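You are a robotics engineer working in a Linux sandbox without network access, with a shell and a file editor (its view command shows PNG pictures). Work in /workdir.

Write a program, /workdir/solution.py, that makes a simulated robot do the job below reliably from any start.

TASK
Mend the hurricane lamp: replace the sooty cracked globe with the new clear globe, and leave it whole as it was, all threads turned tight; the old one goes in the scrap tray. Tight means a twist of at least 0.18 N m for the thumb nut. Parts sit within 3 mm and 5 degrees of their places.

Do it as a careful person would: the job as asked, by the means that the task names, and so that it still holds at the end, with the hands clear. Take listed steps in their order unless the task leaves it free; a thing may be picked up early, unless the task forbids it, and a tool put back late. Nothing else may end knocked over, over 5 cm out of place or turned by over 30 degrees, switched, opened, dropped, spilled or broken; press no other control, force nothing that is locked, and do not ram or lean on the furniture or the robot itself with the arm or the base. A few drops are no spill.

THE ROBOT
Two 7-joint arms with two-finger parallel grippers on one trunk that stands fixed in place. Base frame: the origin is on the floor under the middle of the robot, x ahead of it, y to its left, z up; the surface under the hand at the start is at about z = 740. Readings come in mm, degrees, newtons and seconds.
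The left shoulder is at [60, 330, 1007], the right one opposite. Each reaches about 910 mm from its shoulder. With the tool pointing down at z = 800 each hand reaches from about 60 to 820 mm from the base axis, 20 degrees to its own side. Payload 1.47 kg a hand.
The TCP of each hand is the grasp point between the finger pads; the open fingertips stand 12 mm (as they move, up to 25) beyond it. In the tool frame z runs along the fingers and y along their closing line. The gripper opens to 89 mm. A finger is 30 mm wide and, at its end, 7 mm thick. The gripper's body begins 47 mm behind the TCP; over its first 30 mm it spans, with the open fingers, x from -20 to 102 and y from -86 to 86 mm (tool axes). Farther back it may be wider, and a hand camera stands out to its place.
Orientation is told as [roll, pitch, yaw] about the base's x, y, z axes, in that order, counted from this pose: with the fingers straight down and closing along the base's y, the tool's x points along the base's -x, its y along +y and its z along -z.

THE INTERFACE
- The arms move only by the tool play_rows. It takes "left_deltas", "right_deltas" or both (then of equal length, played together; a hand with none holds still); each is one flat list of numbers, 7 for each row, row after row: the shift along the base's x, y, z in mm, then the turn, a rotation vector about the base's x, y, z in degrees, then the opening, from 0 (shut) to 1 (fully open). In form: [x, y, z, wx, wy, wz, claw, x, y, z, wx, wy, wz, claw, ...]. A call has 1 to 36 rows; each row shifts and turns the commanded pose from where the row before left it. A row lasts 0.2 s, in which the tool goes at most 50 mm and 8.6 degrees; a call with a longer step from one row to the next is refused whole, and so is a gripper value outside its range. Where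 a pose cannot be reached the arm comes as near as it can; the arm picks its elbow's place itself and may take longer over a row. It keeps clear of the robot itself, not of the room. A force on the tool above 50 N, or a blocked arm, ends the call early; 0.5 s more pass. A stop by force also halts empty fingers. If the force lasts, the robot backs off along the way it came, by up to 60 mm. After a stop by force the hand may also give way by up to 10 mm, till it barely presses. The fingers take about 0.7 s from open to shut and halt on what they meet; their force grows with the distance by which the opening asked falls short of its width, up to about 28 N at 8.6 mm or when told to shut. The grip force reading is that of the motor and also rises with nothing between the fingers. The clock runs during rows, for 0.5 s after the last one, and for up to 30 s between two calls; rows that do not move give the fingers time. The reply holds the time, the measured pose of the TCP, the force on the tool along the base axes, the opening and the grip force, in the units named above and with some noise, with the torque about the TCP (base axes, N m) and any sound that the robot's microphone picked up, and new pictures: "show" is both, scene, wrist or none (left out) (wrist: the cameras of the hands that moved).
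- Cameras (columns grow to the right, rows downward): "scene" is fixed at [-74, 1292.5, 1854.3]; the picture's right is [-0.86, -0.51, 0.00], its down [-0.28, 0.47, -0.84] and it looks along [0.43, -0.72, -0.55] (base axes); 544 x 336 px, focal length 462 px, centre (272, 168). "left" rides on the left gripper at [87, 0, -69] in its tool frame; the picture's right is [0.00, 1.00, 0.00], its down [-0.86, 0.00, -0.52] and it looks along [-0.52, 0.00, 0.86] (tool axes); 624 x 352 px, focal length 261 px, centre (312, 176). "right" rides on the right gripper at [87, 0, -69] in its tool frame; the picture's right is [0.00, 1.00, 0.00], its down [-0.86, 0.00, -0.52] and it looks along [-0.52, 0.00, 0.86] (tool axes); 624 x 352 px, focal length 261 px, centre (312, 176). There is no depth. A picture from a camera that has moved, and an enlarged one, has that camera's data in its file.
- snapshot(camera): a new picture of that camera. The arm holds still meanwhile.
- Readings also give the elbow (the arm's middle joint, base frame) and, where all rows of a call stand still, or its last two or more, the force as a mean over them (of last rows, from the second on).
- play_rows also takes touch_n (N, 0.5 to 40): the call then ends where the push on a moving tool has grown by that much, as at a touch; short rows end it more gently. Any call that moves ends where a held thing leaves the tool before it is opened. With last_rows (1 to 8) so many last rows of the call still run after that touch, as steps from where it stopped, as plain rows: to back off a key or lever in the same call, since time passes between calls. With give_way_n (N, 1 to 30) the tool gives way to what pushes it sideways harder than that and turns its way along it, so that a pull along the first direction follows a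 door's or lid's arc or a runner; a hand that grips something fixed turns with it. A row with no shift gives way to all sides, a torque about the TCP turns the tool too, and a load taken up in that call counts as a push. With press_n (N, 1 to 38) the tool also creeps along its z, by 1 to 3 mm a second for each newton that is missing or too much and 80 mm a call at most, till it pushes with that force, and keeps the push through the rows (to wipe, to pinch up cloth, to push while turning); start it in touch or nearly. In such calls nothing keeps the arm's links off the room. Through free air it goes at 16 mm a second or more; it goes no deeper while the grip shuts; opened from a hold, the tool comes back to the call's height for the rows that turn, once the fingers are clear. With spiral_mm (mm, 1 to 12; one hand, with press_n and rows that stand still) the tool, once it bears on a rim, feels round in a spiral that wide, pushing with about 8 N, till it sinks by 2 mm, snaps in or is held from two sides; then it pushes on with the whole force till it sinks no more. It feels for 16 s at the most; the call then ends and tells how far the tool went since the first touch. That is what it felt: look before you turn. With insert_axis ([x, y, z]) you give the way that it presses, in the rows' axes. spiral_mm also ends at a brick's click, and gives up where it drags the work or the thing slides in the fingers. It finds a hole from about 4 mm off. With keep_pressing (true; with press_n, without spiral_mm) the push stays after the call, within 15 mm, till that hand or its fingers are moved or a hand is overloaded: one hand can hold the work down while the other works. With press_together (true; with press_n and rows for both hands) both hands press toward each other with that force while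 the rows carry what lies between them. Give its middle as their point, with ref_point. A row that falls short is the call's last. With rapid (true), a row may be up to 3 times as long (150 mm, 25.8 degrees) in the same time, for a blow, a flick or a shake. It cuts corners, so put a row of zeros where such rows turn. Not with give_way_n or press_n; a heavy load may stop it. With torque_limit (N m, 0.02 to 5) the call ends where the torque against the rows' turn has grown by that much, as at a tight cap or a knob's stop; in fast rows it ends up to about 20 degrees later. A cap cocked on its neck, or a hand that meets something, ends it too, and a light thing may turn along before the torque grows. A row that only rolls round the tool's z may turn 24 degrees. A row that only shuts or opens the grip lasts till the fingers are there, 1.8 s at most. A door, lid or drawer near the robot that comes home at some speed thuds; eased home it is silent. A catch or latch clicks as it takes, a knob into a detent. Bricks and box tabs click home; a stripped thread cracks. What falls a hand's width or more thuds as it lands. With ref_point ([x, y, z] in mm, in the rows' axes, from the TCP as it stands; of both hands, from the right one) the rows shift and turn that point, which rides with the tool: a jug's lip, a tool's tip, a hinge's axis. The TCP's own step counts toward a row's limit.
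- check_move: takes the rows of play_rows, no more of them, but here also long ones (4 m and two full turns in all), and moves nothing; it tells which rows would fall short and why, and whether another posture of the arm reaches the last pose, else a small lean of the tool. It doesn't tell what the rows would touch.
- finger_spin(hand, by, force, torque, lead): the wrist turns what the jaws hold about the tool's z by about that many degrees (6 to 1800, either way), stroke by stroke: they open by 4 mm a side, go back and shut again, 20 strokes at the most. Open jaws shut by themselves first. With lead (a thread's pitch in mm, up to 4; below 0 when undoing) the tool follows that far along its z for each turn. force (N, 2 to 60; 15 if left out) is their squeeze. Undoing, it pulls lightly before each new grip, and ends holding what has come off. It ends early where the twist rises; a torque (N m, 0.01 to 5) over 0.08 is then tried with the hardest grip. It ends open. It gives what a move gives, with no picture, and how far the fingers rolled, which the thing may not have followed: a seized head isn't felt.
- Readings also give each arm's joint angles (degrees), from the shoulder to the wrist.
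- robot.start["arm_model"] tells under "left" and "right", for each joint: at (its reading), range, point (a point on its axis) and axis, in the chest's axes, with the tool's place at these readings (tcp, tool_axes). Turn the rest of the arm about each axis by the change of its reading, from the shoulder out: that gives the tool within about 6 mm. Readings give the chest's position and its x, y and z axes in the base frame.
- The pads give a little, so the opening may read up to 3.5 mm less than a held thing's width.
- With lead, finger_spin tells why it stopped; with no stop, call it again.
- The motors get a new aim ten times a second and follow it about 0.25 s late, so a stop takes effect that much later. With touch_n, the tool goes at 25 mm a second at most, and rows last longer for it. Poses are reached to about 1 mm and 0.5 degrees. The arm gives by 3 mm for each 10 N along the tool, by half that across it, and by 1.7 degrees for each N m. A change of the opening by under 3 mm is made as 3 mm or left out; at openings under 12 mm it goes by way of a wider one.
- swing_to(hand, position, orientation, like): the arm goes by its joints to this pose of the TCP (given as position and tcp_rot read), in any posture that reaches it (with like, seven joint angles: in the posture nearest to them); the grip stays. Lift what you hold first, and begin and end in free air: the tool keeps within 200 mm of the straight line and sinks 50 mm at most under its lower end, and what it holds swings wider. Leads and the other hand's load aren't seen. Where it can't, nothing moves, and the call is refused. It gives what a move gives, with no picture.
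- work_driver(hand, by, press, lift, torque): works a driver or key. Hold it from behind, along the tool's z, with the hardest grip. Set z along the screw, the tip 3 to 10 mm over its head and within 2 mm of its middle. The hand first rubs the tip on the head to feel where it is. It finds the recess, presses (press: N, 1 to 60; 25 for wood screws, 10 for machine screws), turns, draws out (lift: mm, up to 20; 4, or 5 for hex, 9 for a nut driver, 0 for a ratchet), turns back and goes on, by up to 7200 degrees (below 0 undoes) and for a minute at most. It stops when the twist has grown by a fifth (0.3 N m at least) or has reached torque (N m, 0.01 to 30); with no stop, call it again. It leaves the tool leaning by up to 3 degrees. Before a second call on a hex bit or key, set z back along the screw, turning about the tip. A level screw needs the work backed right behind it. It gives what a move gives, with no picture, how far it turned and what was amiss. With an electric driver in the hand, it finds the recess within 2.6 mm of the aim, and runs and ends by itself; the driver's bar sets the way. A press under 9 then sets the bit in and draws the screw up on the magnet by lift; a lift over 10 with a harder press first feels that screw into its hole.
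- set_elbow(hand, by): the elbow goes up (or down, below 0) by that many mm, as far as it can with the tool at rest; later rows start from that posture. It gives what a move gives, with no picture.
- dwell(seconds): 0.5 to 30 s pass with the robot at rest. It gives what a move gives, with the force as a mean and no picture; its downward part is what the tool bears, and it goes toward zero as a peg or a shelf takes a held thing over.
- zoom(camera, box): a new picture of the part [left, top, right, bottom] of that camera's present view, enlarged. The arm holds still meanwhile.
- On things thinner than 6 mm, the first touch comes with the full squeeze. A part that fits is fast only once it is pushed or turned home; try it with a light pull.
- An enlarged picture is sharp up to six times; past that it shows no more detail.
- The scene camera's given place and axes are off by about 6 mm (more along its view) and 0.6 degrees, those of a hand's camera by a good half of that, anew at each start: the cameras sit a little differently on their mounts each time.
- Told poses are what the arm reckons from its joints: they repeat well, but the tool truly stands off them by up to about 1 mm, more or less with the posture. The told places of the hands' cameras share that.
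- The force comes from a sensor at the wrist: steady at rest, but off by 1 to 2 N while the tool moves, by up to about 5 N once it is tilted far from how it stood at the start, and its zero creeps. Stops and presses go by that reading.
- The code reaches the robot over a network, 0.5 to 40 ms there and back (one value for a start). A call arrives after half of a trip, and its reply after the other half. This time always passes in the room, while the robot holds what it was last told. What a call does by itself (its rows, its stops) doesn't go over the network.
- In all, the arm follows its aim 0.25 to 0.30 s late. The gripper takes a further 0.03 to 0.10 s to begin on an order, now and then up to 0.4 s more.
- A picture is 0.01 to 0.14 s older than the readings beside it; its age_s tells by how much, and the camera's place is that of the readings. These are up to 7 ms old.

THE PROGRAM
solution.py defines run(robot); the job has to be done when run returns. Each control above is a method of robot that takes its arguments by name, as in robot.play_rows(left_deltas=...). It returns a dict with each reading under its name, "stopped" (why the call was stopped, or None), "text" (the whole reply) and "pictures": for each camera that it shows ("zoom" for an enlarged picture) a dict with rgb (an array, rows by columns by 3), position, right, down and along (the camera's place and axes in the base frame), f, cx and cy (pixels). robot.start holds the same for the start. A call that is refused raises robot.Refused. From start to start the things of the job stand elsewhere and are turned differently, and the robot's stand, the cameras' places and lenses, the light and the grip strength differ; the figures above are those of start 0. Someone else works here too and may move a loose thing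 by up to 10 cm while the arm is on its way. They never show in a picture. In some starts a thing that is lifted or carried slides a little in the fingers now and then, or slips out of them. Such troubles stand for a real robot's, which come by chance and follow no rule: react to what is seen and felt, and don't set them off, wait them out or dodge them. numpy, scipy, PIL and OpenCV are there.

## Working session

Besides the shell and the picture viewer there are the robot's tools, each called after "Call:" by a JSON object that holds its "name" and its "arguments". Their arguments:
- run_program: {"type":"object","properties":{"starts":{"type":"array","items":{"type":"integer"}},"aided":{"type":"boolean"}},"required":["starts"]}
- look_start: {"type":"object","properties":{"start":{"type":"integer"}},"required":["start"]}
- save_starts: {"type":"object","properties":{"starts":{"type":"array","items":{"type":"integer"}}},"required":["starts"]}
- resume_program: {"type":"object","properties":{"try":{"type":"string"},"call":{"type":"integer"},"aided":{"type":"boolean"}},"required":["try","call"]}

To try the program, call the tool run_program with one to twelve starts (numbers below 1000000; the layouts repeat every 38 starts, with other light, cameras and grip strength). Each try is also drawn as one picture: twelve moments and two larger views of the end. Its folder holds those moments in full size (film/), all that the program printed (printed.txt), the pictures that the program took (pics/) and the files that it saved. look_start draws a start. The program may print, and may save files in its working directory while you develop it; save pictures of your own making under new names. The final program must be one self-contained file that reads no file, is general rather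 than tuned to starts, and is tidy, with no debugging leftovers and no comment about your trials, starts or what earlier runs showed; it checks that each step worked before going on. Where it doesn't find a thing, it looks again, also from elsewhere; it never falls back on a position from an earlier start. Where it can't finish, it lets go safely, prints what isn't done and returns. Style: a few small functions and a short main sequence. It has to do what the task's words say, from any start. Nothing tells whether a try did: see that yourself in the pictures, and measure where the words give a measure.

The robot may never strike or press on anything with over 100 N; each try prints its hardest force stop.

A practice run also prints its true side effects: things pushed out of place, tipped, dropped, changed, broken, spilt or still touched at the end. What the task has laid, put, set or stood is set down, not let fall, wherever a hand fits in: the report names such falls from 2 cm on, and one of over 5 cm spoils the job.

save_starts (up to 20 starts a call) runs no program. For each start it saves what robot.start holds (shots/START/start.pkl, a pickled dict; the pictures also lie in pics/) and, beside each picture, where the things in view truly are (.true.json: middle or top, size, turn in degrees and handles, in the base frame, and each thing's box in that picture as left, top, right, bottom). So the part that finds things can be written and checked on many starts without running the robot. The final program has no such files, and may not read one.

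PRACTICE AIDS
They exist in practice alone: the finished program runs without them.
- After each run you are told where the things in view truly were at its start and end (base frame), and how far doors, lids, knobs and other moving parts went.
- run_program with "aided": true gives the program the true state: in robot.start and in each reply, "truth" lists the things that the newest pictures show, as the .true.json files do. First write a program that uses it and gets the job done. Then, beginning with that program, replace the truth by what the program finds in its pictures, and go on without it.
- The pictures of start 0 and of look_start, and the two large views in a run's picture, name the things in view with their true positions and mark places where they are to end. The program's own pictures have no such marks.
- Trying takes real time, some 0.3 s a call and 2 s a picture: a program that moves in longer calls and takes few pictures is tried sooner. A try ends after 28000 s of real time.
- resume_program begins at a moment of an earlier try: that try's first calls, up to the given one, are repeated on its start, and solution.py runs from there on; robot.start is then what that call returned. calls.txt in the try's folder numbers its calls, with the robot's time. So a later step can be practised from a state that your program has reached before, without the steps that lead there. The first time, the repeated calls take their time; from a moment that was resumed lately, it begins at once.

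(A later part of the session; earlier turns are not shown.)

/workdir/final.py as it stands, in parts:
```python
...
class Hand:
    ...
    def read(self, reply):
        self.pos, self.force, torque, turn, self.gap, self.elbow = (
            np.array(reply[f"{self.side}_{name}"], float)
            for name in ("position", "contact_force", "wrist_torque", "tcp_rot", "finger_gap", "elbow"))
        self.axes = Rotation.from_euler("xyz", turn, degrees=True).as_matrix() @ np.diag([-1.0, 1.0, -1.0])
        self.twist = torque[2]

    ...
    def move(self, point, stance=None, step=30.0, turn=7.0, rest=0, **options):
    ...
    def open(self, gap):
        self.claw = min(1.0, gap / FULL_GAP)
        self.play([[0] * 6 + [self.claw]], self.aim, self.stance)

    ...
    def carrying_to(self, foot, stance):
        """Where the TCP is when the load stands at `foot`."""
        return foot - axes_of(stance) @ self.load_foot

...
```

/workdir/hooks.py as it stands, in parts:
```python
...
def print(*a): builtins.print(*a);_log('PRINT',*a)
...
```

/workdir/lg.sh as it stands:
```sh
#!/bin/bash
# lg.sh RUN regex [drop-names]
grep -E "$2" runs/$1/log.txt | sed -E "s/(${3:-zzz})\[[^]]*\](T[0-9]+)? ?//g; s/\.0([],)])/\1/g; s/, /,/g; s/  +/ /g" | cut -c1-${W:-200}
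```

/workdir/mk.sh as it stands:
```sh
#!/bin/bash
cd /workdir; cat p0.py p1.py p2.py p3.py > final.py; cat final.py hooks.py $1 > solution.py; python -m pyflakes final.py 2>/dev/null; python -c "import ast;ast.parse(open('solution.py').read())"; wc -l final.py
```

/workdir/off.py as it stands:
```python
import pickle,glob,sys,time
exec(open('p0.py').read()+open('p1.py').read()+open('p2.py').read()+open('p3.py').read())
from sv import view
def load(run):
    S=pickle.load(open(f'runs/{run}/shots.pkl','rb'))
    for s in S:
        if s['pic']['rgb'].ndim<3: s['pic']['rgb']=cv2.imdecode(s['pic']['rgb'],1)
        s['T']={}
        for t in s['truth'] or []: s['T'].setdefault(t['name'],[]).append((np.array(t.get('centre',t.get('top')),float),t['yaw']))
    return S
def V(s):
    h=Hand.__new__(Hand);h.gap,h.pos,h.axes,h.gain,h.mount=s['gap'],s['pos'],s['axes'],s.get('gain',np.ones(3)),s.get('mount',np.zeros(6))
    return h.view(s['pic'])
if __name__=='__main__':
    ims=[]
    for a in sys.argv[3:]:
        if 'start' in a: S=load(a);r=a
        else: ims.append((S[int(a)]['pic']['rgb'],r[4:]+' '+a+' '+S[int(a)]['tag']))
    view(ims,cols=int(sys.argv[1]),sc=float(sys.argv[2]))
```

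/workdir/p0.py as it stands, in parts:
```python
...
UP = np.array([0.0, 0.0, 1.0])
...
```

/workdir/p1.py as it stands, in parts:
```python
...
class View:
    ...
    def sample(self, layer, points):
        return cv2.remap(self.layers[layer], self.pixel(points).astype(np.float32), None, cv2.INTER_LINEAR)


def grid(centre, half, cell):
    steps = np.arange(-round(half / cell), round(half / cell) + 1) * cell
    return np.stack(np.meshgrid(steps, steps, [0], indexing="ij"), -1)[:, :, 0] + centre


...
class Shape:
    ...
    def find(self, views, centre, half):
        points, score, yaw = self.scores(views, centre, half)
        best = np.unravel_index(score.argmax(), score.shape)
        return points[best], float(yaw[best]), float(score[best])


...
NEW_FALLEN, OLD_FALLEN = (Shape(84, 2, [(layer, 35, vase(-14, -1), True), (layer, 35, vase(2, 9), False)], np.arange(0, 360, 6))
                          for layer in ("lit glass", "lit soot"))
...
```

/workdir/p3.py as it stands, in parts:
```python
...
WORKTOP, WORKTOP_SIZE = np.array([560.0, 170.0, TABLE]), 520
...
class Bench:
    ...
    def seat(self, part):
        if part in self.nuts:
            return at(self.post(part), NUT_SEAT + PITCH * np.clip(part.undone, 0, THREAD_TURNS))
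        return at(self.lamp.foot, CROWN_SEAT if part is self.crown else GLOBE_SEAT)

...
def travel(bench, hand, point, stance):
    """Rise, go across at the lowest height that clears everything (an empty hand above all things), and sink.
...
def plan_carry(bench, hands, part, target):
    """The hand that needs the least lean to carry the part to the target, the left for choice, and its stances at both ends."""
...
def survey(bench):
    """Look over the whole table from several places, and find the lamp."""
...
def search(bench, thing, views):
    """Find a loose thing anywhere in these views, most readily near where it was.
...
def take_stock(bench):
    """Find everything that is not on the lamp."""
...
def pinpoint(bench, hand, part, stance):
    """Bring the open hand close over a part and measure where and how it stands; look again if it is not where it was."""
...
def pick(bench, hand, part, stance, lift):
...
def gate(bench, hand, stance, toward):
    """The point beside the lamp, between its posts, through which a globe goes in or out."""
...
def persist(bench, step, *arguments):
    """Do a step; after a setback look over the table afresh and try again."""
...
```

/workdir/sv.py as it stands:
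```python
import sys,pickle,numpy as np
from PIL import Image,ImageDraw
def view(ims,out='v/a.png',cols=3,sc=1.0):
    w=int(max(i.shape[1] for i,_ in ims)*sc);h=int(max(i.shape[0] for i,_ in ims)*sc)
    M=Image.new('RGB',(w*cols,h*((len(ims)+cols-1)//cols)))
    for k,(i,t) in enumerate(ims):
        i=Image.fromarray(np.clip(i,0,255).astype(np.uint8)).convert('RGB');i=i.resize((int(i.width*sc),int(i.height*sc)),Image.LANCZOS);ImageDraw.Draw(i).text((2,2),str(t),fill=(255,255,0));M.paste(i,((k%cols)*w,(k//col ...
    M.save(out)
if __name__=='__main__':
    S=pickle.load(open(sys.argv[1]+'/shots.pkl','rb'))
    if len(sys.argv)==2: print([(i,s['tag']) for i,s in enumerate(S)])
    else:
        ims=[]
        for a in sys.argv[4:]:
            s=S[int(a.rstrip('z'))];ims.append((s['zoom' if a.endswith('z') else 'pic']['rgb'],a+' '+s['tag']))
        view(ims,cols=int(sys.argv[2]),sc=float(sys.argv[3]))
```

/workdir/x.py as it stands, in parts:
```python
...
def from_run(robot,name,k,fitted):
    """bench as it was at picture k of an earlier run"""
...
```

View /workdir/runs/045_start116/film.png

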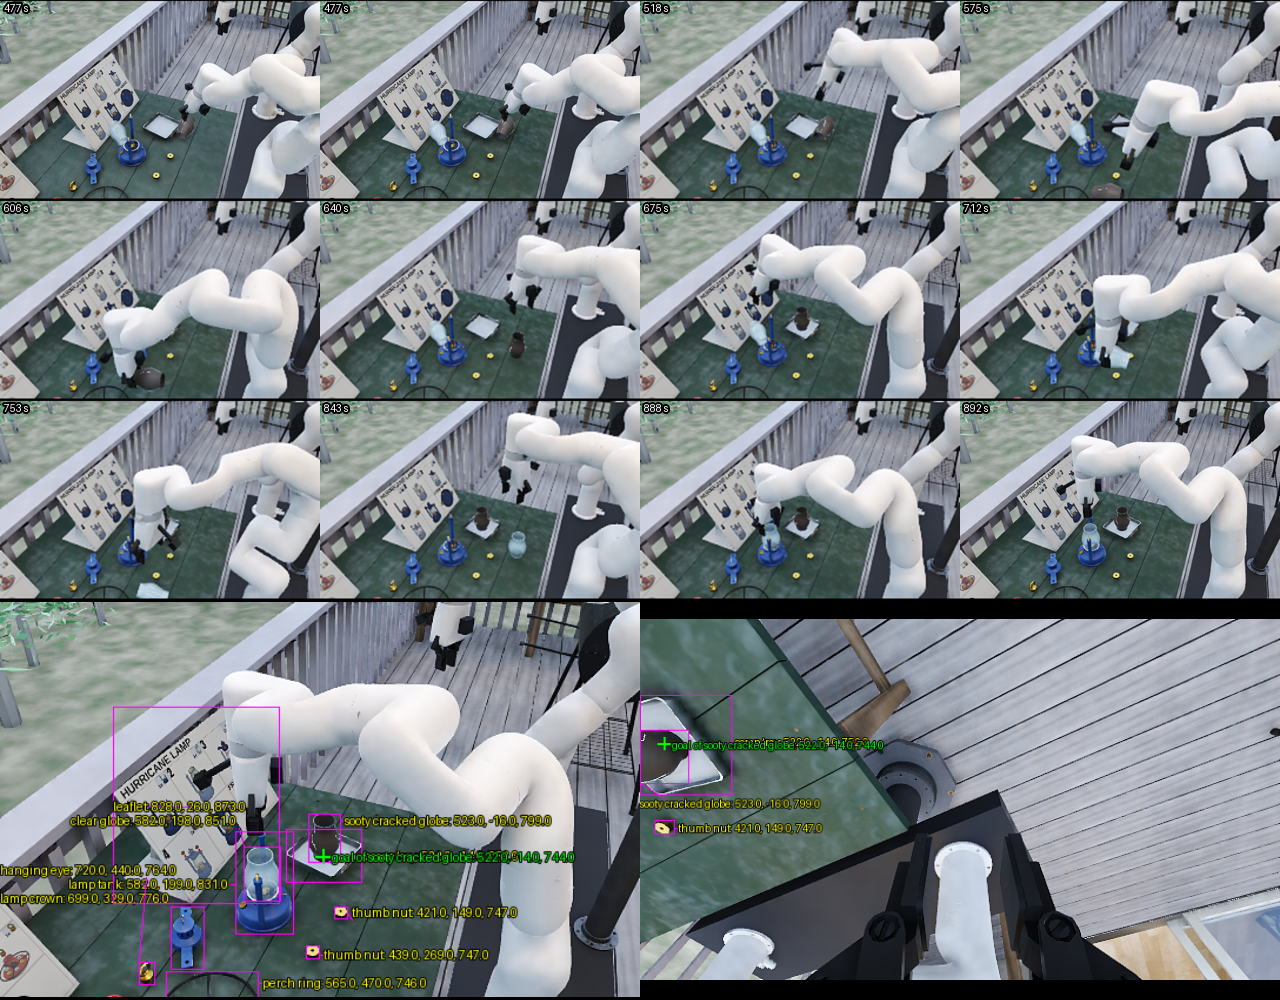

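```bash
cd /workdir; cat > e1.py <<'EOF'

@experiment
def run(robot):
    key=round(robot.start['time_s'],1);name,k=min(RUNS.items(),key=lambda e:abs(e[0]-key))[1]
    b=from_run(robot,name,k,['old']);h=b.left;h.open(60)
    def drop(g):
        h.load=None;h.claw=1;robot.play_rows(left_deltas=[0,0,0,0,0,0,1.0]);h.read(robot.dwell(seconds=3));g.lost=True
    _,st,en=plan_carry(b,[h],b.old,b.old.foot)
    pinpoint(b,h,b.old,st);pick(b,h,b.old,st,70)
    g=gate(b,h,st,b.tray.foot);h.move(h.aim+0.62*(g-h.aim),step=15);drop(b.old)
    survey(b);take_stock(b)
    if not persist(b,scrap_old_globe): return
    _,st,en=plan_carry(b,[h],b.new,b.seat(b.new))
    pinpoint(b,h,b.new,st);pick(b,h,b.new,st,12)
    g=gate(b,h,en,b.new.foot);travel(b,h,g,en);h.move(g+0.35*(h.carrying_to(b.seat(b.new)+70*UP,en)-g));drop(b.new)
    survey(b);take_stock(b)
    print(persist(b,fit_new_globe))
EOF
python - <<'EOF'
import re
R={}
for r in ['040_start114','040_start118','040_start123','038_start99','038_start100','040_start124']:
    L=open(f'runs/{r}/log.txt').read();i=L.index('> scrap_old_globe');t=float(L[:i].rsplit('\n',1)[1]);k=int(re.search(r'PIC (\d+)',L[i:]).group(1))
    c=[l.split() for l in open(f'runs/{r}/calls.txt') if l[0].isdigit()];n=max(int(x[0]) for x in c if float(x[1])<=t+0.06)
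    R[t]=(r,k);print(r,n,t)
open('e1.py','a').write('RUNS=%r\n'%R)
EOF
cat exp.py e1.py > x.py; ./mk.sh x.py
cat > rl.sh <<'EOF'
#!/bin/bash
for r in $(ls runs | tail -${1:-1}); do echo == $r; W=150 ./lg.sh $r 'PIC|fallen|!|STOP|Error|line ' 'tank|crown|tray|nut' | awk '{k=$7$8} $2!="PIC" || (k!=p && $6!="zoom") {print} $2=="PIC" && $6!="zoom"{p=k}' | head -${2:-16}; done
EOF
chmod +x rl.sh
```

```text
040_start114 224 364.4
040_start118 225 370.2
040_start123 233 379.0
038_start99 227 375.1
038_start100 218 362.9
040_start124 229 376.6
1385 final.py
```

Call:
{"name": "resume_program", "arguments": {"try": "040_start114", "call": 224, "aided": true}}

```text
start 114: the program ran to its end; ended at 492 s after 55 calls; force stops 0; side effects: hurr globe old is still touched; picture: runs/046_start114/film.png
truly, at the start (base frame, mm): lamp tank middle [490.0, 167.0, 831.0], turned -62.0 degrees; clear globe middle [505.0, 8.0, 795.0], turned -102.0 degrees; lamp crown middle [490.0, 167.0, 934.0], turned -62.0 degrees; thumb nut middle [458.0, 227.0, 918.0], turned -62.0 degrees; thumb nut middle [521.0, 107.0, 918.0], turned -62.0 degrees; sooty cracked globe middle [490.0, 167.0, 851.0], turned -62.0 degrees; scrap tray top [722.0, -61.0, 744.0], turned -85.0 degrees
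truly, at the end (base frame, mm): lamp tank middle [488.0, 166.0, 831.0], turned -61.0 degrees; clear globe middle [505.0, 8.0, 795.0], turned -102.0 degrees; lamp crown middle [562.0, 331.0, 776.0], turned -79.0 degrees; thumb nut middle [420.0, 331.0, 747.0], turned -19.0 degrees; thumb nut middle [341.0, 111.0, 747.0], turned -35.0 degrees; sooty cracked globe middle [39.0, -98.0, 991.0], turned 67.0 degrees; scrap tray top [722.0, -61.0, 744.0], turned -85.0 degrees
scrap old globe: the left hand fell short
scrap old globe: the left hand fell short
scrap old globe: the left hand fell short
scrap old globe: the left hand fell short
scrap old globe: the left hand fell short
scrap old globe: the left hand fell short
scrap old globe: the left hand fell short
```

Call:
{"name": "resume_program", "arguments": {"try": "040_start118", "call": 225, "aided": true}}

```text
start 118: the program ran to its end; ended at 796 s after 162 calls; force stops 0; side effects: hurr globe old was dropped, not set down; picture: runs/047_start118/film.png
truly, at the start (base frame, mm): lamp tank middle [585.0, 116.0, 831.0], turned -110.0 degrees; clear globe middle [536.0, -64.0, 795.0], turned 174.0 degrees; lamp crown middle [585.0, 116.0, 934.0], turned -110.0 degrees; thumb nut middle [609.0, 180.0, 918.0], turned -110.0 degrees; thumb nut middle [562.0, 52.0, 918.0], turned -110.0 degrees; sooty cracked globe middle [585.0, 116.0, 851.0], turned -110.0 degrees; scrap tray top [681.0, -167.0, 744.0], turned -9.0 degrees
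truly, at the end (base frame, mm): lamp tank middle [584.0, 118.0, 831.0], turned -108.0 degrees; clear globe middle [536.0, -64.0, 795.0], turned 174.0 degrees; lamp crown middle [520.0, 289.0, 776.0], turned -93.0 degrees; thumb nut middle [440.0, 190.0, 747.0], turned -55.0 degrees; thumb nut middle [441.0, 50.0, 747.0], turned -154.0 degrees; sooty cracked globe middle [646.0, 194.0, 777.0], turned -6.0 degrees; scrap tray top [681.0, -167.0, 744.0], turned -9.0 degrees; perch ring middle [665.0, 470.0, 746.0], turned -90.0 degrees; leaflet middle [949.0, 26.0, 873.0], turned -109.0 degrees
scrap old globe: the old globe lies where no hand can take it
scrap old globe: the old globe lies where no hand can take it
scrap old globe: the old globe lies where no hand can take it
scrap old globe: the old globe lies where no hand can take it
scrap old globe: the old globe lies where no hand can take it
scrap old globe: the old globe lies where no hand can take it
scrap old globe: the old globe lies where no hand can take it
```

Call:
{"name": "resume_program", "arguments": {"try": "038_start99", "call": 227, "aided": true}}

```text
start 99: the program ran to its end; ended at 724 s after 157 calls; force stops 0; side effects: hurr globe old on the floor; hurr globe old was dropped, not set down; picture: runs/048_start99/film.png
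truly, at the start (base frame, mm): lamp tank middle [658.0, 150.0, 831.0], turned -62.0 degrees; clear globe middle [494.0, -11.0, 795.0], turned 168.0 degrees; lamp crown middle [658.0, 150.0, 934.0], turned -62.0 degrees; thumb nut middle [627.0, 211.0, 918.0], turned -62.0 degrees; thumb nut middle [690.0, 90.0, 918.0], turned -62.0 degrees; sooty cracked globe middle [658.0, 150.0, 851.0], turned -62.0 degrees; scrap tray top [712.0, -109.0, 744.0], turned -89.0 degrees
truly, at the end (base frame, mm): lamp tank middle [654.0, 147.0, 831.0], turned -56.0 degrees; clear globe middle [477.0, -40.0, 795.0], turned 168.0 degrees; lamp crown middle [699.0, 310.0, 776.0], turned -65.0 degrees; thumb nut middle [579.0, 311.0, 747.0], turned -18.0 degrees; thumb nut middle [499.0, 190.0, 747.0], turned -78.0 degrees; scrap tray top [712.0, -109.0, 744.0], turned -89.0 degrees
scrap old globe: the old globe is not where it was
scrap old globe: the old globe is not where it was
scrap old globe: the old globe is not in sight
scrap old globe: the old globe is not in sight
scrap old globe: the old globe is not in sight
scrap old globe: the old globe is not where it was
scrap old globe: the old globe is not in sight
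```

```bash
cd /workdir; ./rl.sh 3
```

```text
== 046_start114
 373.5 PIC 0 call 6 snapshot clear[505,8,795,-102] sooty[488,166,851,-61] 
 396.9 PIC 1 call 19 snapshot clear[505,8,795,-102] sooty[711,353,777,-45]T102
 436.2 fallen_grip old globe -> (L,[-120,-10,0])
 487.7 ! play call 43 left the left hand fell short to [40,-150,995] [-12.39,0,0] pos [86,-117,995.2] F [0.3,1,-0.5] gap 52.8 J [-9,-47,73,114,44,85,3
 488.5 ! play call 44 left the left hand fell short to [85.5,-117.5,1020] [-12.39,0,0] pos [86,-116.8,995.2] F [0.4,1,-0.6] gap 52.8 J [-9,-47,73,114,
 489.2 ! play call 45 left the left hand fell short to [85.5,-117.3,1020.7] [-12.39,0,0] pos [86,-116.8,995.2] F [0.3,0.9,-0.6] gap 52.8 J [-9,-47,73,
 490.0 ! play call 46 left the left hand fell short to [85.5,-117.3,1020.7] [-12.39,0,0] pos [86,-116.8,995.2] F [0.3,1,-0.6] gap 52.8 J [-9,-47,73,11
 490.8 ! play call 47 left the left hand fell short to [85.5,-117.3,1020.7] [-12.39,0,0] pos [86,-116.8,995.2] F [0.4,0.9,-0.5] gap 52.8 J [-9,-47,73,
 491.5 ! play call 48 left the left hand fell short to [85.5,-117.3,1020.7] [-12.39,0,0] pos [86,-116.8,995.2] F [0.3,0.9,-0.5] gap 52.8 J [-9,-47,73,
 492.3 ! play call 49 left the left hand fell short to [85.5,-117.3,1020.7] [-12.39,0,0] pos [86,-116.8,995.2] F [0.4,0.9,-0.6] gap 52.8 J [-9,-47,73,
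== 047_start118
 379.8 PIC 0 call 6 snapshot clear[536,-64,795,174] sooty[585,118,851,-104] 
 404.4 PIC 1 call 19 snapshot clear[536,-64,795,174] sooty[646,194,777,-6]T101
 443.2 ! fallen_grip old globe the old globe lies where no hand can take it
 503.0 ! fallen_grip old globe the old globe lies where no hand can take it
 560.9 ! fallen_grip old globe the old globe lies where no hand can take it
 620.4 ! fallen_grip old globe the old globe lies where no hand can take it
 680.5 ! fallen_grip old globe the old globe lies where no hand can take it
 738.6 ! fallen_grip old globe the old globe lies where no hand can take it
 795.8 ! fallen_grip old globe the old globe lies where no hand can take it
== 048_start99
 386.0 PIC 0 call 6 snapshot clear[494,-11,795,168] sooty[654,147,851,-56] 
 409.6 PIC 1 call 19 snapshot clear[477,-40,795,168] sooty[-886,1164,38,-16]T91
```

```bash
cd /workdir; python - <<'EOF'
from off import *
from PIL import Image
out=[]
for r in ('046_start114','047_start118'):
    S=load(r);vs=[V(s) for s in S[1:5]]
    P=grid(WORKTOP,WORKTOP_SIZE,2)
    bare=np.max([v.sample("bare",P)*v.sample("seen",P) for v in vs],0)
    out.append(np.dstack([(255*(ndimage.gaussian_filter(bare,1)>0.4)).astype(np.uint8)]*3)[::-1,::-1])
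    im=S[5]['pic']['rgb'];print(OLD_FALLEN.find([V(S[5])],WORKTOP,520))
Image.fromarray(np.vstack([np.hstack(out),cv2.resize(np.hstack([load('046_start114')[4]['pic']['rgb'],im]),(1042,294))])).save('v/a.png')
EOF
```

```text
(array([714., 358., 740.]), 240.0, 0.8186463713645935)
(array([646., 202., 740.]), 294.0, 0.8560417890548706)
```

View /workdir/v/a.png

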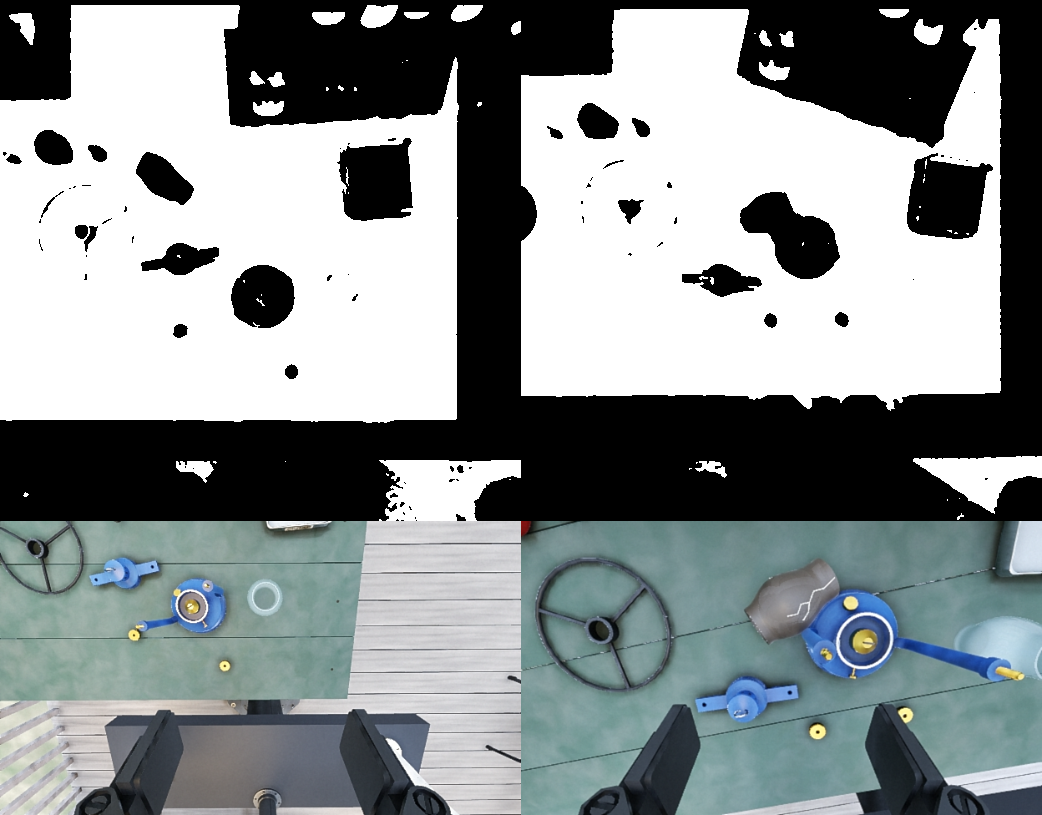

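```bash
cd /workdir && ls && wc -l p0.py p1.py p2.py p3.py && cat mk.sh && cat p0.py
```

```text
aided1.py
an.py
col.py
dev.py
e1.py
exp.py
final.py
grips.pkl
head.py
hooks.py
kin.py
lg.sh
lib0.py
mk.sh
mock.py
mont.py
motion.py
mounts.pkl
moves.py
mv.py
off.py
ov.py
p0.py
p0_v3.py
p0_v4.py
p1.py
p1_v2.py
p1_v3.py
p1_v4.py
p2.py
p2_old.py
p2_v2.py
p2_v3.py
p2_v4.py
p3.py
p3_old.py
p3_v2.py
p3_v3.py
p3_v4.py
pics
rl.sh
runs
shots
solution.py
start0
sub.py
sv.py
t.py
t2.py
t3.py
t4.py
t5.py
t6.py
t7.py
tab.py
tw.py
v
vis0.py
x.py
   63 p0.py
  182 p1.py
  231 p2.py
  909 p3.py
 1385 total
#!/bin/bash
cd /workdir; cat p0.py p1.py p2.py p3.py > final.py; cat final.py hooks.py $1 > solution.py; python -m pyflakes final.py 2>/dev/null; python -c "import ast;ast.parse(open('solution.py').read())"; wc -l final.py
"""Mend the hurricane lamp: nuts and crown off, old globe into the tray, new globe in, crown and nuts back on.

Lengths are in mm and angles in degrees, in the base frame unless a name says otherwise.
"""
from collections import namedtuple
from contextlib import contextmanager, suppress
from itertools import product

import cv2
import numpy as np
from scipy import ndimage
from scipy.optimize import least_squares
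from scipy.spatial.transform import Rotation

UP = np.array([0.0, 0.0, 1.0])
SHOULDER = {"left": np.array([60.0, 330.0, 1007.0]), "right": np.array([60.0, -330.0, 1007.0])}
FOLDED, STRETCHED = 245.0, 645.0
FULL_GAP = 88.8
CAMERA = np.array([87.0, 0.0, -69.0])

TABLE = 740.0
TABLE_COLOUR = np.array([100.0, 128.0, 126.0])
TRAY_FLOOR = TABLE + 4
GLOBE_SEAT = TABLE + 56
CROWN_SEAT = TABLE + 158
NUT_SEAT = TABLE + 171
STUD_TIP = TABLE + 182
POST_RADIUS = 68.0
GLOBE_HEIGHT = 110.0
NUT_HEIGHT, NUT_FLATS = 14.0, 24.0
THREAD_TURNS, PITCH = 6, 1.0
TIGHT = 0.18
SLIDE = 13.0


class Setback(Exception):
    """A step did not work as meant."""


def wrap(angle, period=360.0):
    return (angle + period / 2) % period - period / 2


def unit(angle):
    return np.array([np.cos(np.radians(angle)), np.sin(np.radians(angle)), 0.0])


def bearing(v):
    return np.degrees(np.arctan2(v[1], v[0]))


def at(xy, z):
    return np.array([xy[0], xy[1], z], float)


def apart(a, b):
    """Distance as seen from above."""
    return np.linalg.norm(np.asarray(a)[..., :2] - np.asarray(b)[..., :2], axis=-1)


def ramp(value, low, high):
    return np.clip((value - low) / (high - low), 0, 1).astype(np.float32)
```

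```bash
cd /workdir && cat p1.py
```

```text
# ---------------------------------------------------------------- seeing

def white_balance(picture, otherwise):
    """Gains that give the table its usual green, if the picture shows enough of it."""
    rgb = picture["rgb"].reshape(-1, 3).astype(float)
    green = (rgb[:, 1] > 1.08 * rgb[:, 0]) & (rgb[:, 1] > 0.92 * rgb[:, 2]) & (rgb[:, 1] > 50)
    return TABLE_COLOUR / np.median(rgb[green], axis=0) if green.mean() > 0.2 else otherwise


class View:
    """A picture, split into layers of colour, with its camera."""

    def __init__(self, picture, gain, mount):
        self.told = picture["position"], np.column_stack([picture["right"], picture["down"], picture["along"]])
        self.f, self.middle = picture["f"], np.array([picture["cx"], picture["cy"]]) - 0.5
        self.remount(mount)
        raw = picture["rgb"].astype(np.float32)
        r, g, b = np.moveaxis(raw * gain.astype(np.float32), 2, 0)
        light = (r + g + b) / 3
        brass = ramp(raw[..., :2].min(2) - raw[..., 2], 5, 45)
        blue = ramp(b - g, 18, 42)
        green = ramp((g - r) / (g + 10), 0.08, 0.13) * (1 - blue)
        grey = (1 - green) * (1 - blue) * (1 - brass)
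        self.layers = {
            "seen": np.ones_like(light), "light": light, "brass": brass, "blue": blue, "blue light": ramp(b, 0, 255),
            "paint": blue * ramp(b, 110, 160),
            "gold": brass * ramp(r, 90, 170),
            "bare": green * ramp(light, 165, 150) * ramp(light, 65, 85),
            "white": ramp(light, 150, 175),
            "glass": green * ramp(light, 135, 150),
            "lit glass": ramp(g - r, 8, 16) * ramp(b - g, 55, 40) * ramp(b, 150, 170),
            "soot": grey * ramp(light, 135, 115),
            "lit soot": grey * ramp(light, 180, 165) * ramp(b - r, 15, 5),
        }

    def hide(self, points):
        """Leave out what this cloud of points covers."""
        cv2.fillConvexPoly(self.layers["seen"], cv2.convexHull(self.pixel(points).astype(np.int32)), 0)

    def remount(self, mount):
        """Correct the told place of the camera by a shift and a turn along its own axes."""
        position, frame = self.told
        self.origin = position + frame @ mount[:3]
        self.frame = frame @ Rotation.from_rotvec(mount[3:], degrees=True).as_matrix()

    def pixel(self, points):
        local = (points - self.origin) @ self.frame
        return self.middle + self.f * local[..., :2] / np.maximum(local[..., 2:], 1)

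    def on_level(self, pixel, z):
        ray = self.frame @ [*(pixel - self.middle) / self.f, 1]
        return self.origin + ray * (z - self.origin[2]) / ray[2]

    def sample(self, layer, points):
        return cv2.remap(self.layers[layer], self.pixel(points).astype(np.float32), None, cv2.INTER_LINEAR)


def grid(centre, half, cell):
    steps = np.arange(-round(half / cell), round(half / cell) + 1) * cell
    return np.stack(np.meshgrid(steps, steps, [0], indexing="ij"), -1)[:, :, 0] + centre


def plan(views, layer, points):
    """What the views together show of a layer at these points; "ridge" stands for thin bright lines."""
    if layer == "ridge":
        cell = points[1, 0, 0] - points[0, 0, 0]
        maps = [view.sample("light", points) for view in views]
        maps = [ramp(ndimage.gaussian_filter(m, 0.8 / cell) - ndimage.gaussian_filter(m, 3.5 / cell), 0, 4) for m in maps]
    else:
        maps = [view.sample(layer, points) for view in views]
    seen = [view.sample("seen", points) for view in views]
    return (sum(m * s for m, s in zip(maps, seen)) + 0.003) / (sum(seen) + 0.01)


def ring(inner, outer):
    return lambda u, v: (inner <= np.hypot(u, v)) & (np.hypot(u, v) < outer)


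def square(inner, outer):
    return lambda u, v: (inner <= np.maximum(abs(u), abs(v))) & (np.maximum(abs(u), abs(v)) < outer)


def bars(along, across):
    """Four rectangles, mirrored about both axes."""
    return lambda u, v: (along[0] <= abs(u)) & (abs(u) < along[1]) & (across[0] <= abs(v)) & (abs(v) < across[1])


def patch(along, across):
    """Two rectangles, mirrored about the first axis."""
    return lambda u, v: (along[0] <= u) & (u < along[1]) & (across[0] <= abs(v)) & (abs(v) < across[1])


def vase(inner, outer):
    """A band round the outline of a globe on its side, counted from its belly; its neck points along the first axis."""
    def outline(u, v):
        beyond = np.maximum(abs(u - 9) - 58, abs(v) - np.interp(u, [-39, -17, 0, 19, 41], [28, 36, 38.5, 34, 27]))
        return (inner <= beyond) & (beyond < outer)
    return outline


class Shape:
    """How a thing looks from above. Each part is (layer, height over its foot, outline, whether the layer is there)."""

    def __init__(self, size, cell, parts, yaws=(0,)):
        self.size, self.cell, self.parts, self.yaws = size, cell, parts, yaws

    def scores(self, views, centre, half):
        """The places round `centre`, how well the thing fits at each (0 to 1), and turned how."""
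        points, local = grid(centre, half + self.size, self.cell), grid(0, self.size, self.cell)
        maps = [plan(views, layer, points + height * UP) for layer, height, _, _ in self.parts]
        scores = np.ones((len(self.yaws), *points.shape[:2]), np.float32)
        for score, yaw in zip(scores, self.yaws):
            for layer_map, (_, _, outline, there) in zip(maps, self.parts):
                mask = outline(local @ unit(yaw), local @ unit(yaw + 90))
                share = cv2.filter2D(layer_map, -1, mask / mask.sum())
                score *= share if there else 1 - share
        return points, scores.max(0) * (apart(points, centre) <= half), np.take(self.yaws, scores.argmax(0))

    def find(self, views, centre, half):
        points, score, yaw = self.scores(views, centre, half)
        best = np.unravel_index(score.argmax(), score.shape)
        return points[best], float(yaw[best]), float(score[best])


TANK = Shape(90, 3, [("blue", 32, ring(44, 57), True), ("bare", 15, ring(72, 88), True)])
POSTS = Shape(74, 1.5, [("brass", 179, bars((66, 70), (0, 2)), True)], np.arange(0, 180, 1.5))
NUTS = Shape(82, 1.5, [("gold", 185, lambda u, v: ring(5, 12)(abs(u) - POST_RADIUS, v), True)], np.arange(0, 180, 1.5))
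NUT = Shape(20, 1, [("gold", 14, ring(5, 11), True), ("gold", 14, ring(15, 19), False)])
BRASS_BIT = Shape(28, 2, [("brass", 10, ring(0, 9), True), ("brass", 10, ring(20, 28), False)])
NUT_ON_EDGE = Shape(17, 0.5, [("brass", 12, patch((-3, 7), (0, 12)), True), ("brass", 12, patch((-7, -3), (0, 6)), True),
                              ("brass", 12, patch((-7, -4), (8, 13)), False), ("brass", 12, patch((8, 11), (0, 13)), False)],
                    np.arange(0, 360, 4))
CROWN = Shape(86, 2, [("blue", 13, bars((36, 80), (0, 10)), True), ("blue", 13, bars((45, 82), (13, 20)), False),
                      ("blue", 13, bars((82, 86), (0, 10)), False), ("blue", 47, ring(0, 21), True)], np.arange(0, 180, 3))
HOLE = Shape(8, 0.5, [("paint", 0, ring(4.6, 7), True), ("paint", 0, ring(0, 3.2), False)])
TRAY = Shape(110, 2, [("white", 4, square(0, 58), True), ("ridge", 25, square(66, 70), True),
                      ("white", 25, square(71, 78), False)], np.arange(0, 90, 3))
RIM = Shape(32, 1.25, [("ridge", 110, ring(24.5, 27), True), ("ridge", 110, ring(29, 32), False)])
NEW_GLOBE = Shape(32, 1.25, RIM.parts + [("glass", 45, ring(0, 32), True)])
OLD_GLOBE = Shape(38, 1.25, RIM.parts[:1] + [("soot", 55, ring(20, 36), True)])
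NEW_FALLEN, OLD_FALLEN = (Shape(84, 2, [(layer, 35, vase(-14, -1), True), (layer, 35, vase(2, 9), False)], np.arange(0, 360, 6))
                          for layer in ("lit glass", "lit soot"))
GALLERY = Shape(58, 1.25, [("ridge", 65, ring(31, 34), True), ("blue", 32, ring(46, 57), True)])


def fit_circle(view, layer, centre, radius, edge=1):
    """Centre and radius of a level circle: a bright line (edge 0), or where the layer ends (1) or begins (-1)."""
    ways = np.array([unit(angle) for angle in range(0, 360, 4)])
    model = np.column_stack([ways[:, :2], np.ones(len(ways))])
    radii = radius + np.arange(-2 - min(2.5, radius / 3), 2 + min(2.5, radius / 3), 0.1)
    for _ in range(2):
        points = centre + ways[:, None] * radii[:, None]
        profile = view.sample(layer, points)
        slope = edge * ndimage.gaussian_filter1d(profile, 3, order=1) if edge else ndimage.gaussian_filter1d(profile, 9, order=2)
        strength = -slope[:, 20:-20] * view.sample("seen", points)[:, 20:-20]
        found, peak = radii[20:-20][strength.argmax(1)], strength.max(1)
        clear = peak > 0.25 * np.percentile(peak, 75)
        fit = least_squares(lambda p: clear * (model @ p - found), [0, 0, radius], loss="cauchy", f_scale=0.2).x
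        centre = centre + at(fit, 0)
    if np.mean(clear & (abs(model @ fit - found) < 0.6)) < 0.5:
        raise Setback("an outline is not clear in the picture")
    return centre, fit[2]


def stud_tip(view, guess):
    """The top of the stud nearest to the guess: the end of its brass streak that points away from the camera."""
    points = grid(at(guess, STUD_TIP), 30, 0.2)
    labels, count = ndimage.label(view.sample("brass", points) > 0.5)
    away = bearing(guess - view.origin)
    tips = []
    for label in range(1, count + 1):
        streak = points[labels == label]
        along, across = streak @ unit(away), streak @ unit(away + 90)
        head = across[along > along.max() - 5]
        if 4.5 < np.ptp(head) < 7.5 and len(head) > 300:
            tips.append(at((along.max() - 2.1) * unit(away) + head.mean() * unit(away + 90), STUD_TIP))
    tip = min(tips, key=lambda t: apart(t, guess), default=None)
    if tip is None or apart(tip, guess) > 15:
        raise Setback("a stud is not in sight")
    return tip
```

```bash
cd /workdir && cat p2.py
```

```text
# ---------------------------------------------------------------- moving

def axes_of(stance):
    """Tool axes for (heading, lean, spin): the fingers lean out along the heading, the side that the camera is on unless spun."""
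    heading, lean, spin = stance
    return Rotation.from_euler("ZYZ", [heading, -lean, spin], degrees=True).as_matrix() @ np.diag([1.0, -1.0, -1.0])


def tip_length(gap):
    """How far the fingertips stand beyond the TCP."""
    return np.interp(gap, [0, 27, 53, 70, 89], [24.4, 25.1, 22.6, 19.0, 12.2])


def hand_balls(gap):
    """Balls (x, y, z, radius), in the tool frame, that stand for the fingers, knuckles, camera and wrist."""
    side = gap / 2
    half = [(x, side + 3.5, z, 4) for x in (-11, 0, 11) for z in (tip_length(gap) - 4, 6)]
    half += [(-6, side + 9, -16, 10), (6, side + 9, -16, 10), (0, side + 22, -55, 20), (84, 28, -69, 19)]
    middle = [(84, 0, -69, 19), (48, 0, -75, 28)] + [(0, 0, z, 46) for z in (-95, -145, -195, -247)]
    return np.array(half + [(x, -y, z, r) for x, y, z, r in half] + middle)


class Hand:
    """One arm. `aim` and `stance` are the pose that it is told to hold; `load` is the part that it carries."""

    def __init__(self, robot, side):
        self.robot, self.side, self.sign = robot, side, 1 if side == "left" else -1
        self.claw, self.stance = 1.0, None
        self.load = self.load_foot = self.load_yaw = self.load_balls = None
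        self.gain, self.mount = white_balance(robot.start["pictures"][side], np.ones(3)), np.zeros(6)
        self.read(robot.start)
        self.aim, self.aim_axes = self.pos, self.axes
        self.idle_force, self.idle_twist = self.force, self.twist

    def read(self, reply):
        self.pos, self.force, torque, turn, self.gap, self.elbow = (
            np.array(reply[f"{self.side}_{name}"], float)
            for name in ("position", "contact_force", "wrist_torque", "tcp_rot", "finger_gap", "elbow"))
        self.axes = Rotation.from_euler("xyz", turn, degrees=True).as_matrix() @ np.diag([-1.0, 1.0, -1.0])
        self.twist = torque[2]

    def call(self, control, **arguments):
        try:
            return getattr(self.robot, control)(**arguments)
        except self.robot.Refused as refusal:
            raise Setback(f"the robot refused: {refusal}")

    def view(self, picture):
        side, tip = self.gap / 2, tip_length(self.gap) + 1
        finger = np.array([(x, side + y, z) for x in (-15, 15) for y, z in ((0, tip), (8, tip), (0, -45), (40, -45))])
        view = View(picture, self.gain, self.mount)
        for y in (-1, 1):
            view.hide(self.pos + finger * [1, y, 1] @ self.axes.T)
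        return view

    def look(self):
        picture = self.call("snapshot", camera=self.side)["pictures"][self.side]
        self.gain = white_balance(picture, self.gain)
        return self.view(picture)

    def zoom(self, view, points, margin):
        """An enlarged picture of these points; `view` is a look from where the hand is now."""
        corners = np.array([(x, y, 0) for x in (-margin, margin) for y in (-margin, margin)])
        pixels = view.pixel(np.reshape(points, (-1, 1, 3)) + corners).reshape(-1, 2)
        box = np.clip([pixels.min(0), pixels.max(0)], 0, 2 * view.middle + 1)
        return self.view(self.call("zoom", camera=self.side, box=box.ravel().tolist())["pictures"]["zoom"])

    def outward(self, point):
        return bearing(point - SHOULDER[self.side])

    def facing(self, point, swivel=0.0, lean=0.0):
        """The stance at this point with the wrist turned by `swivel` from the middle of its range."""
        return np.array([self.outward(point) + swivel, lean, 0.0])

    def stretch(self, point, stance):
        """How far the wrist joint is from the shoulder in this pose."""
        along = axes_of(stance)[:, 2]
        wrist = point - 247 * along - SHOULDER[self.side]
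        across = wrist - (wrist @ along) * along
        return np.linalg.norm(wrist - 76 * across / np.linalg.norm(across))

    def reaches(self, point, stance):
        return FOLDED < self.stretch(point, stance) < STRETCHED

    def at_ease(self, point, stance):
        """False where the tool points back at the robot, or so nearly along the forearm that the wrist may spin."""
        swivel, lean = abs(wrap(stance[0] + 180 * (stance[1] < 0) - self.outward(point))), abs(stance[1])
        straight = np.interp(self.stretch(point, stance), [300, 480, 600, 640], [8, 24, 40, 55]) + (point[2] - TABLE) / 10
        return lean <= straight if swivel < 75 else swivel <= 110 or lean < 20

    def within_reach(self, point, stance):
        """The point, shifted from or toward the shoulder as far as the arm needs."""
        while self.stretch(point, stance) < FOLDED:
            point = point + 2 * unit(self.outward(point))
        while self.stretch(point, stance) > STRETCHED and apart(point, SHOULDER[self.side]) > 200:
            point = point - 2 * unit(self.outward(point))
        return point

    def swing(self, point, stance, wrist=(0, 70, 0)):
        """Go by the joints, elbow up, with the wrist's joints near the given angles."""
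        point, axes = np.array(point, float), axes_of(stance)
        angles = Rotation.from_matrix(axes @ np.diag([-1.0, 1.0, -1.0])).as_euler("xyz", degrees=True)
        posture = [-self.sign * float(self.outward(point)), 10, 0, 100, *wrist]
        self.read(self.call("swing_to", hand=self.side, position=point.tolist(), orientation=angles.tolist(), like=posture))
        self.aim, self.aim_axes, self.stance = point, axes, np.array(stance, float)

    def play(self, rows, point, stance, **options):
        """Play the rows that lead to this pose; False if a touch or a torque that was asked for ended them."""
        for first in range(0, len(rows), 36):
            flat = [float(value) for row in rows[first:first + 36] for value in row]
            reply = self.call("play_rows", **{self.side + "_deltas": flat}, **options)
            self.read(reply)
            if reply["stopped"]:
                break
        stop = reply["stopped"] or ""
        self.aim, self.aim_axes = point, axes_of(stance)
        if stop:
            passed = np.linspace(self.stance, stance, 200)
            stance = max(passed, key=lambda s: np.sum(axes_of(s) * self.axes))
            self.aim_axes = axes_of(stance) if "row's line" in stop else self.axes
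        self.stance = stance
        if stop or "press_n" in options or np.linalg.norm(self.force) < 3:
            self.aim = np.clip(point, self.pos - 0.5, self.pos + 0.5)
        if self.load and (self.gap < self.load.width / 3 or "left the tool" in stop):
            name, self.load.lost, self.load = self.load.name, True, None
            raise Setback(f"the {name} slipped out of the fingers")
        if stop and "asked" not in stop:
            raise Setback(stop)
        if not stop and "press_n" not in options and np.linalg.norm(self.pos - point) > 8:
            raise Setback(f"the {self.side} hand fell short")
        return not stop

    def move(self, point, stance=None, step=30.0, turn=7.0, rest=0, **options):
        stance = self.stance if stance is None else np.array(stance, float)
        askew = Rotation.from_matrix(self.aim_axes @ axes_of(self.stance).T).as_rotvec(degrees=True)
        angle = abs(stance - self.stance).sum() + np.linalg.norm(askew)
        count = int(np.ceil(max(1, np.linalg.norm(point - self.aim) / step, angle / turn)))
        axes = [Rotation.from_rotvec(rest_of, degrees=True).as_matrix() @ axes_of(passed)
                for rest_of, passed in zip(np.linspace(askew, 0, count + 1), np.linspace(self.stance, stance, count + 1))]
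        turns = [Rotation.from_matrix(new @ old.T).as_rotvec(degrees=True) for old, new in zip(axes, axes[1:])]
        rows = [[*(point - self.aim) / count, *turn, self.claw] for turn in turns]
        return self.play(rows + [[0] * 6 + [self.claw]] * rest, point, stance, **options)

    def roll(self, angle, rise=0.0, turn=24.0, rest=0, **options):
        """Turn the upright tool about its own axis, counterclockwise as seen from above."""
        if not np.allclose(self.aim_axes, axes_of(self.stance)):
            self.move(self.aim)
        count = int(np.ceil(max(1, abs(angle) / turn)))
        rows = [[0, 0, rise / count, 0, 0, angle / count, self.claw]] * count + [[0] * 6 + [self.claw]] * rest
        return self.play(rows, self.aim + rise * UP, self.stance + [angle, 0, 0], **options)

    def swivel_to(self, swivel):
        self.roll(self.outward(self.aim) + swivel - self.stance[0])

    def settle(self, point):
        """Go to the point, and make good what the arm is then seen to miss it by."""
        self.move(point, step=10)
        for _ in range(3):
            if apart(self.pos, point) > 0.25:
                self.move(self.aim + at(point - self.pos, 0))

    def creep(self, point, touch=6):
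        """Approach gently; nothing should be in the way."""
        if not self.move(point, step=5, touch_n=touch):
            raise Setback(f"something is in the way of the {self.side} hand")

    def lower(self, point, tries=3):
        """Go down until something bears the hand, and tell how far above the point that is."""
        for _ in range(tries):
            if self.move(point - 7 * UP, step=1.2, touch_n=3):
                raise Setback(f"nothing bears the {self.load.name}")
            if self.pos[2] - point[2] < 3:
                break
        return self.pos[2] - point[2]

    def open(self, gap):
        self.claw = min(1.0, gap / FULL_GAP)
        self.play([[0] * 6 + [self.claw]], self.aim, self.stance)

    def grasp(self, part):
        self.idle_force, self.idle_twist = self.force, self.twist
        self.open(0)
        if not (9 if part.tilt == 90 else part.width - 5) < self.gap < part.width + 3:
            raise Setback(f"the fingers missed the {part.name}")

    def take(self, part):
        """Note how the part sits in the fingers, and keep room under it in case it slides."""
        self.load, self.load_yaw = part, part.yaw - self.stance[0]
        self.load_foot = (part.foot - self.pos) @ self.axes
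        underside = np.vstack([part.underside(), part.underside() - SLIDE * UP])
        self.load_balls = np.pad((underside - self.pos) @ self.axes, ((0, 0), (0, 1)))

    def release(self):
        part, self.load = self.load, None
        part.foot, part.yaw = self.pos + self.axes @ self.load_foot, self.stance[0] + self.load_yaw
        self.open(part.width + 15)

    def carrying_to(self, foot, stance):
        """Where the TCP is when the load stands at `foot`."""
        return foot - axes_of(stance) @ self.load_foot

    def columns(self):
        """The room that the wrist and forearm take up, for the other arm to keep out of."""
        wrist = self.pos - 247 * self.axes[:, 2]
        links = [(self.pos - 150 * self.axes[:, 2], 55), *((p, 95) for p in np.linspace(wrist, self.elbow, 4))]
        return [(x, y, radius, TABLE, z + 1.3 * radius) for (x, y, z), radius in links]

    def clearance(self, point, stance, columns, gap=None):
        """The least distance of the hand, its load and its forearm from upright columns (x, y, radius, bottom, top).

        With a leaning tool the elbow may swing out to either side.
        """
        balls = hand_balls(self.gap if gap is None else gap)
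        if self.load:
            balls = np.vstack([balls, self.load_balls])
        axes = axes_of(stance)
        wrist = point - 247 * axes[:, 2]
        sway = 120 * unit(self.outward(wrist) + 90) * (abs(stance[1]) > 20 and stance[2] == 0)
        forearm = np.vstack([np.linspace(wrist, (wrist + SHOULDER[self.side]) / 2 + side * sway, 5) for side in (-1, 0, 1)])
        centres, radii = np.vstack([point + balls[:, :3] @ axes.T, forearm]), np.append(balls[:, 3], [60] * len(forearm))
        beside = apart(centres[:, None], columns) - columns[:, 2]
        beyond = np.maximum(columns[:, 3] - centres[:, 2:], centres[:, 2:] - columns[:, 4])
        outside = np.hypot(beside.clip(0), beyond.clip(0)) + np.maximum(beside, beyond).clip(None, 0)
        return (outside - radii[:, None]).min()

    def way_clearance(self, start, end, columns, gap=None):
        """The least clearance on the straight way between two poses (point, stance)."""
        count = int(np.linalg.norm(end[0] - start[0]) / 10 + abs(end[1] - start[1]).sum() / 6) + 2
        way = zip(np.linspace(start[0], end[0], count), np.linspace(start[1], end[1], count))
        return min(self.clearance(point, stance, columns, gap) for point, stance in way)
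```

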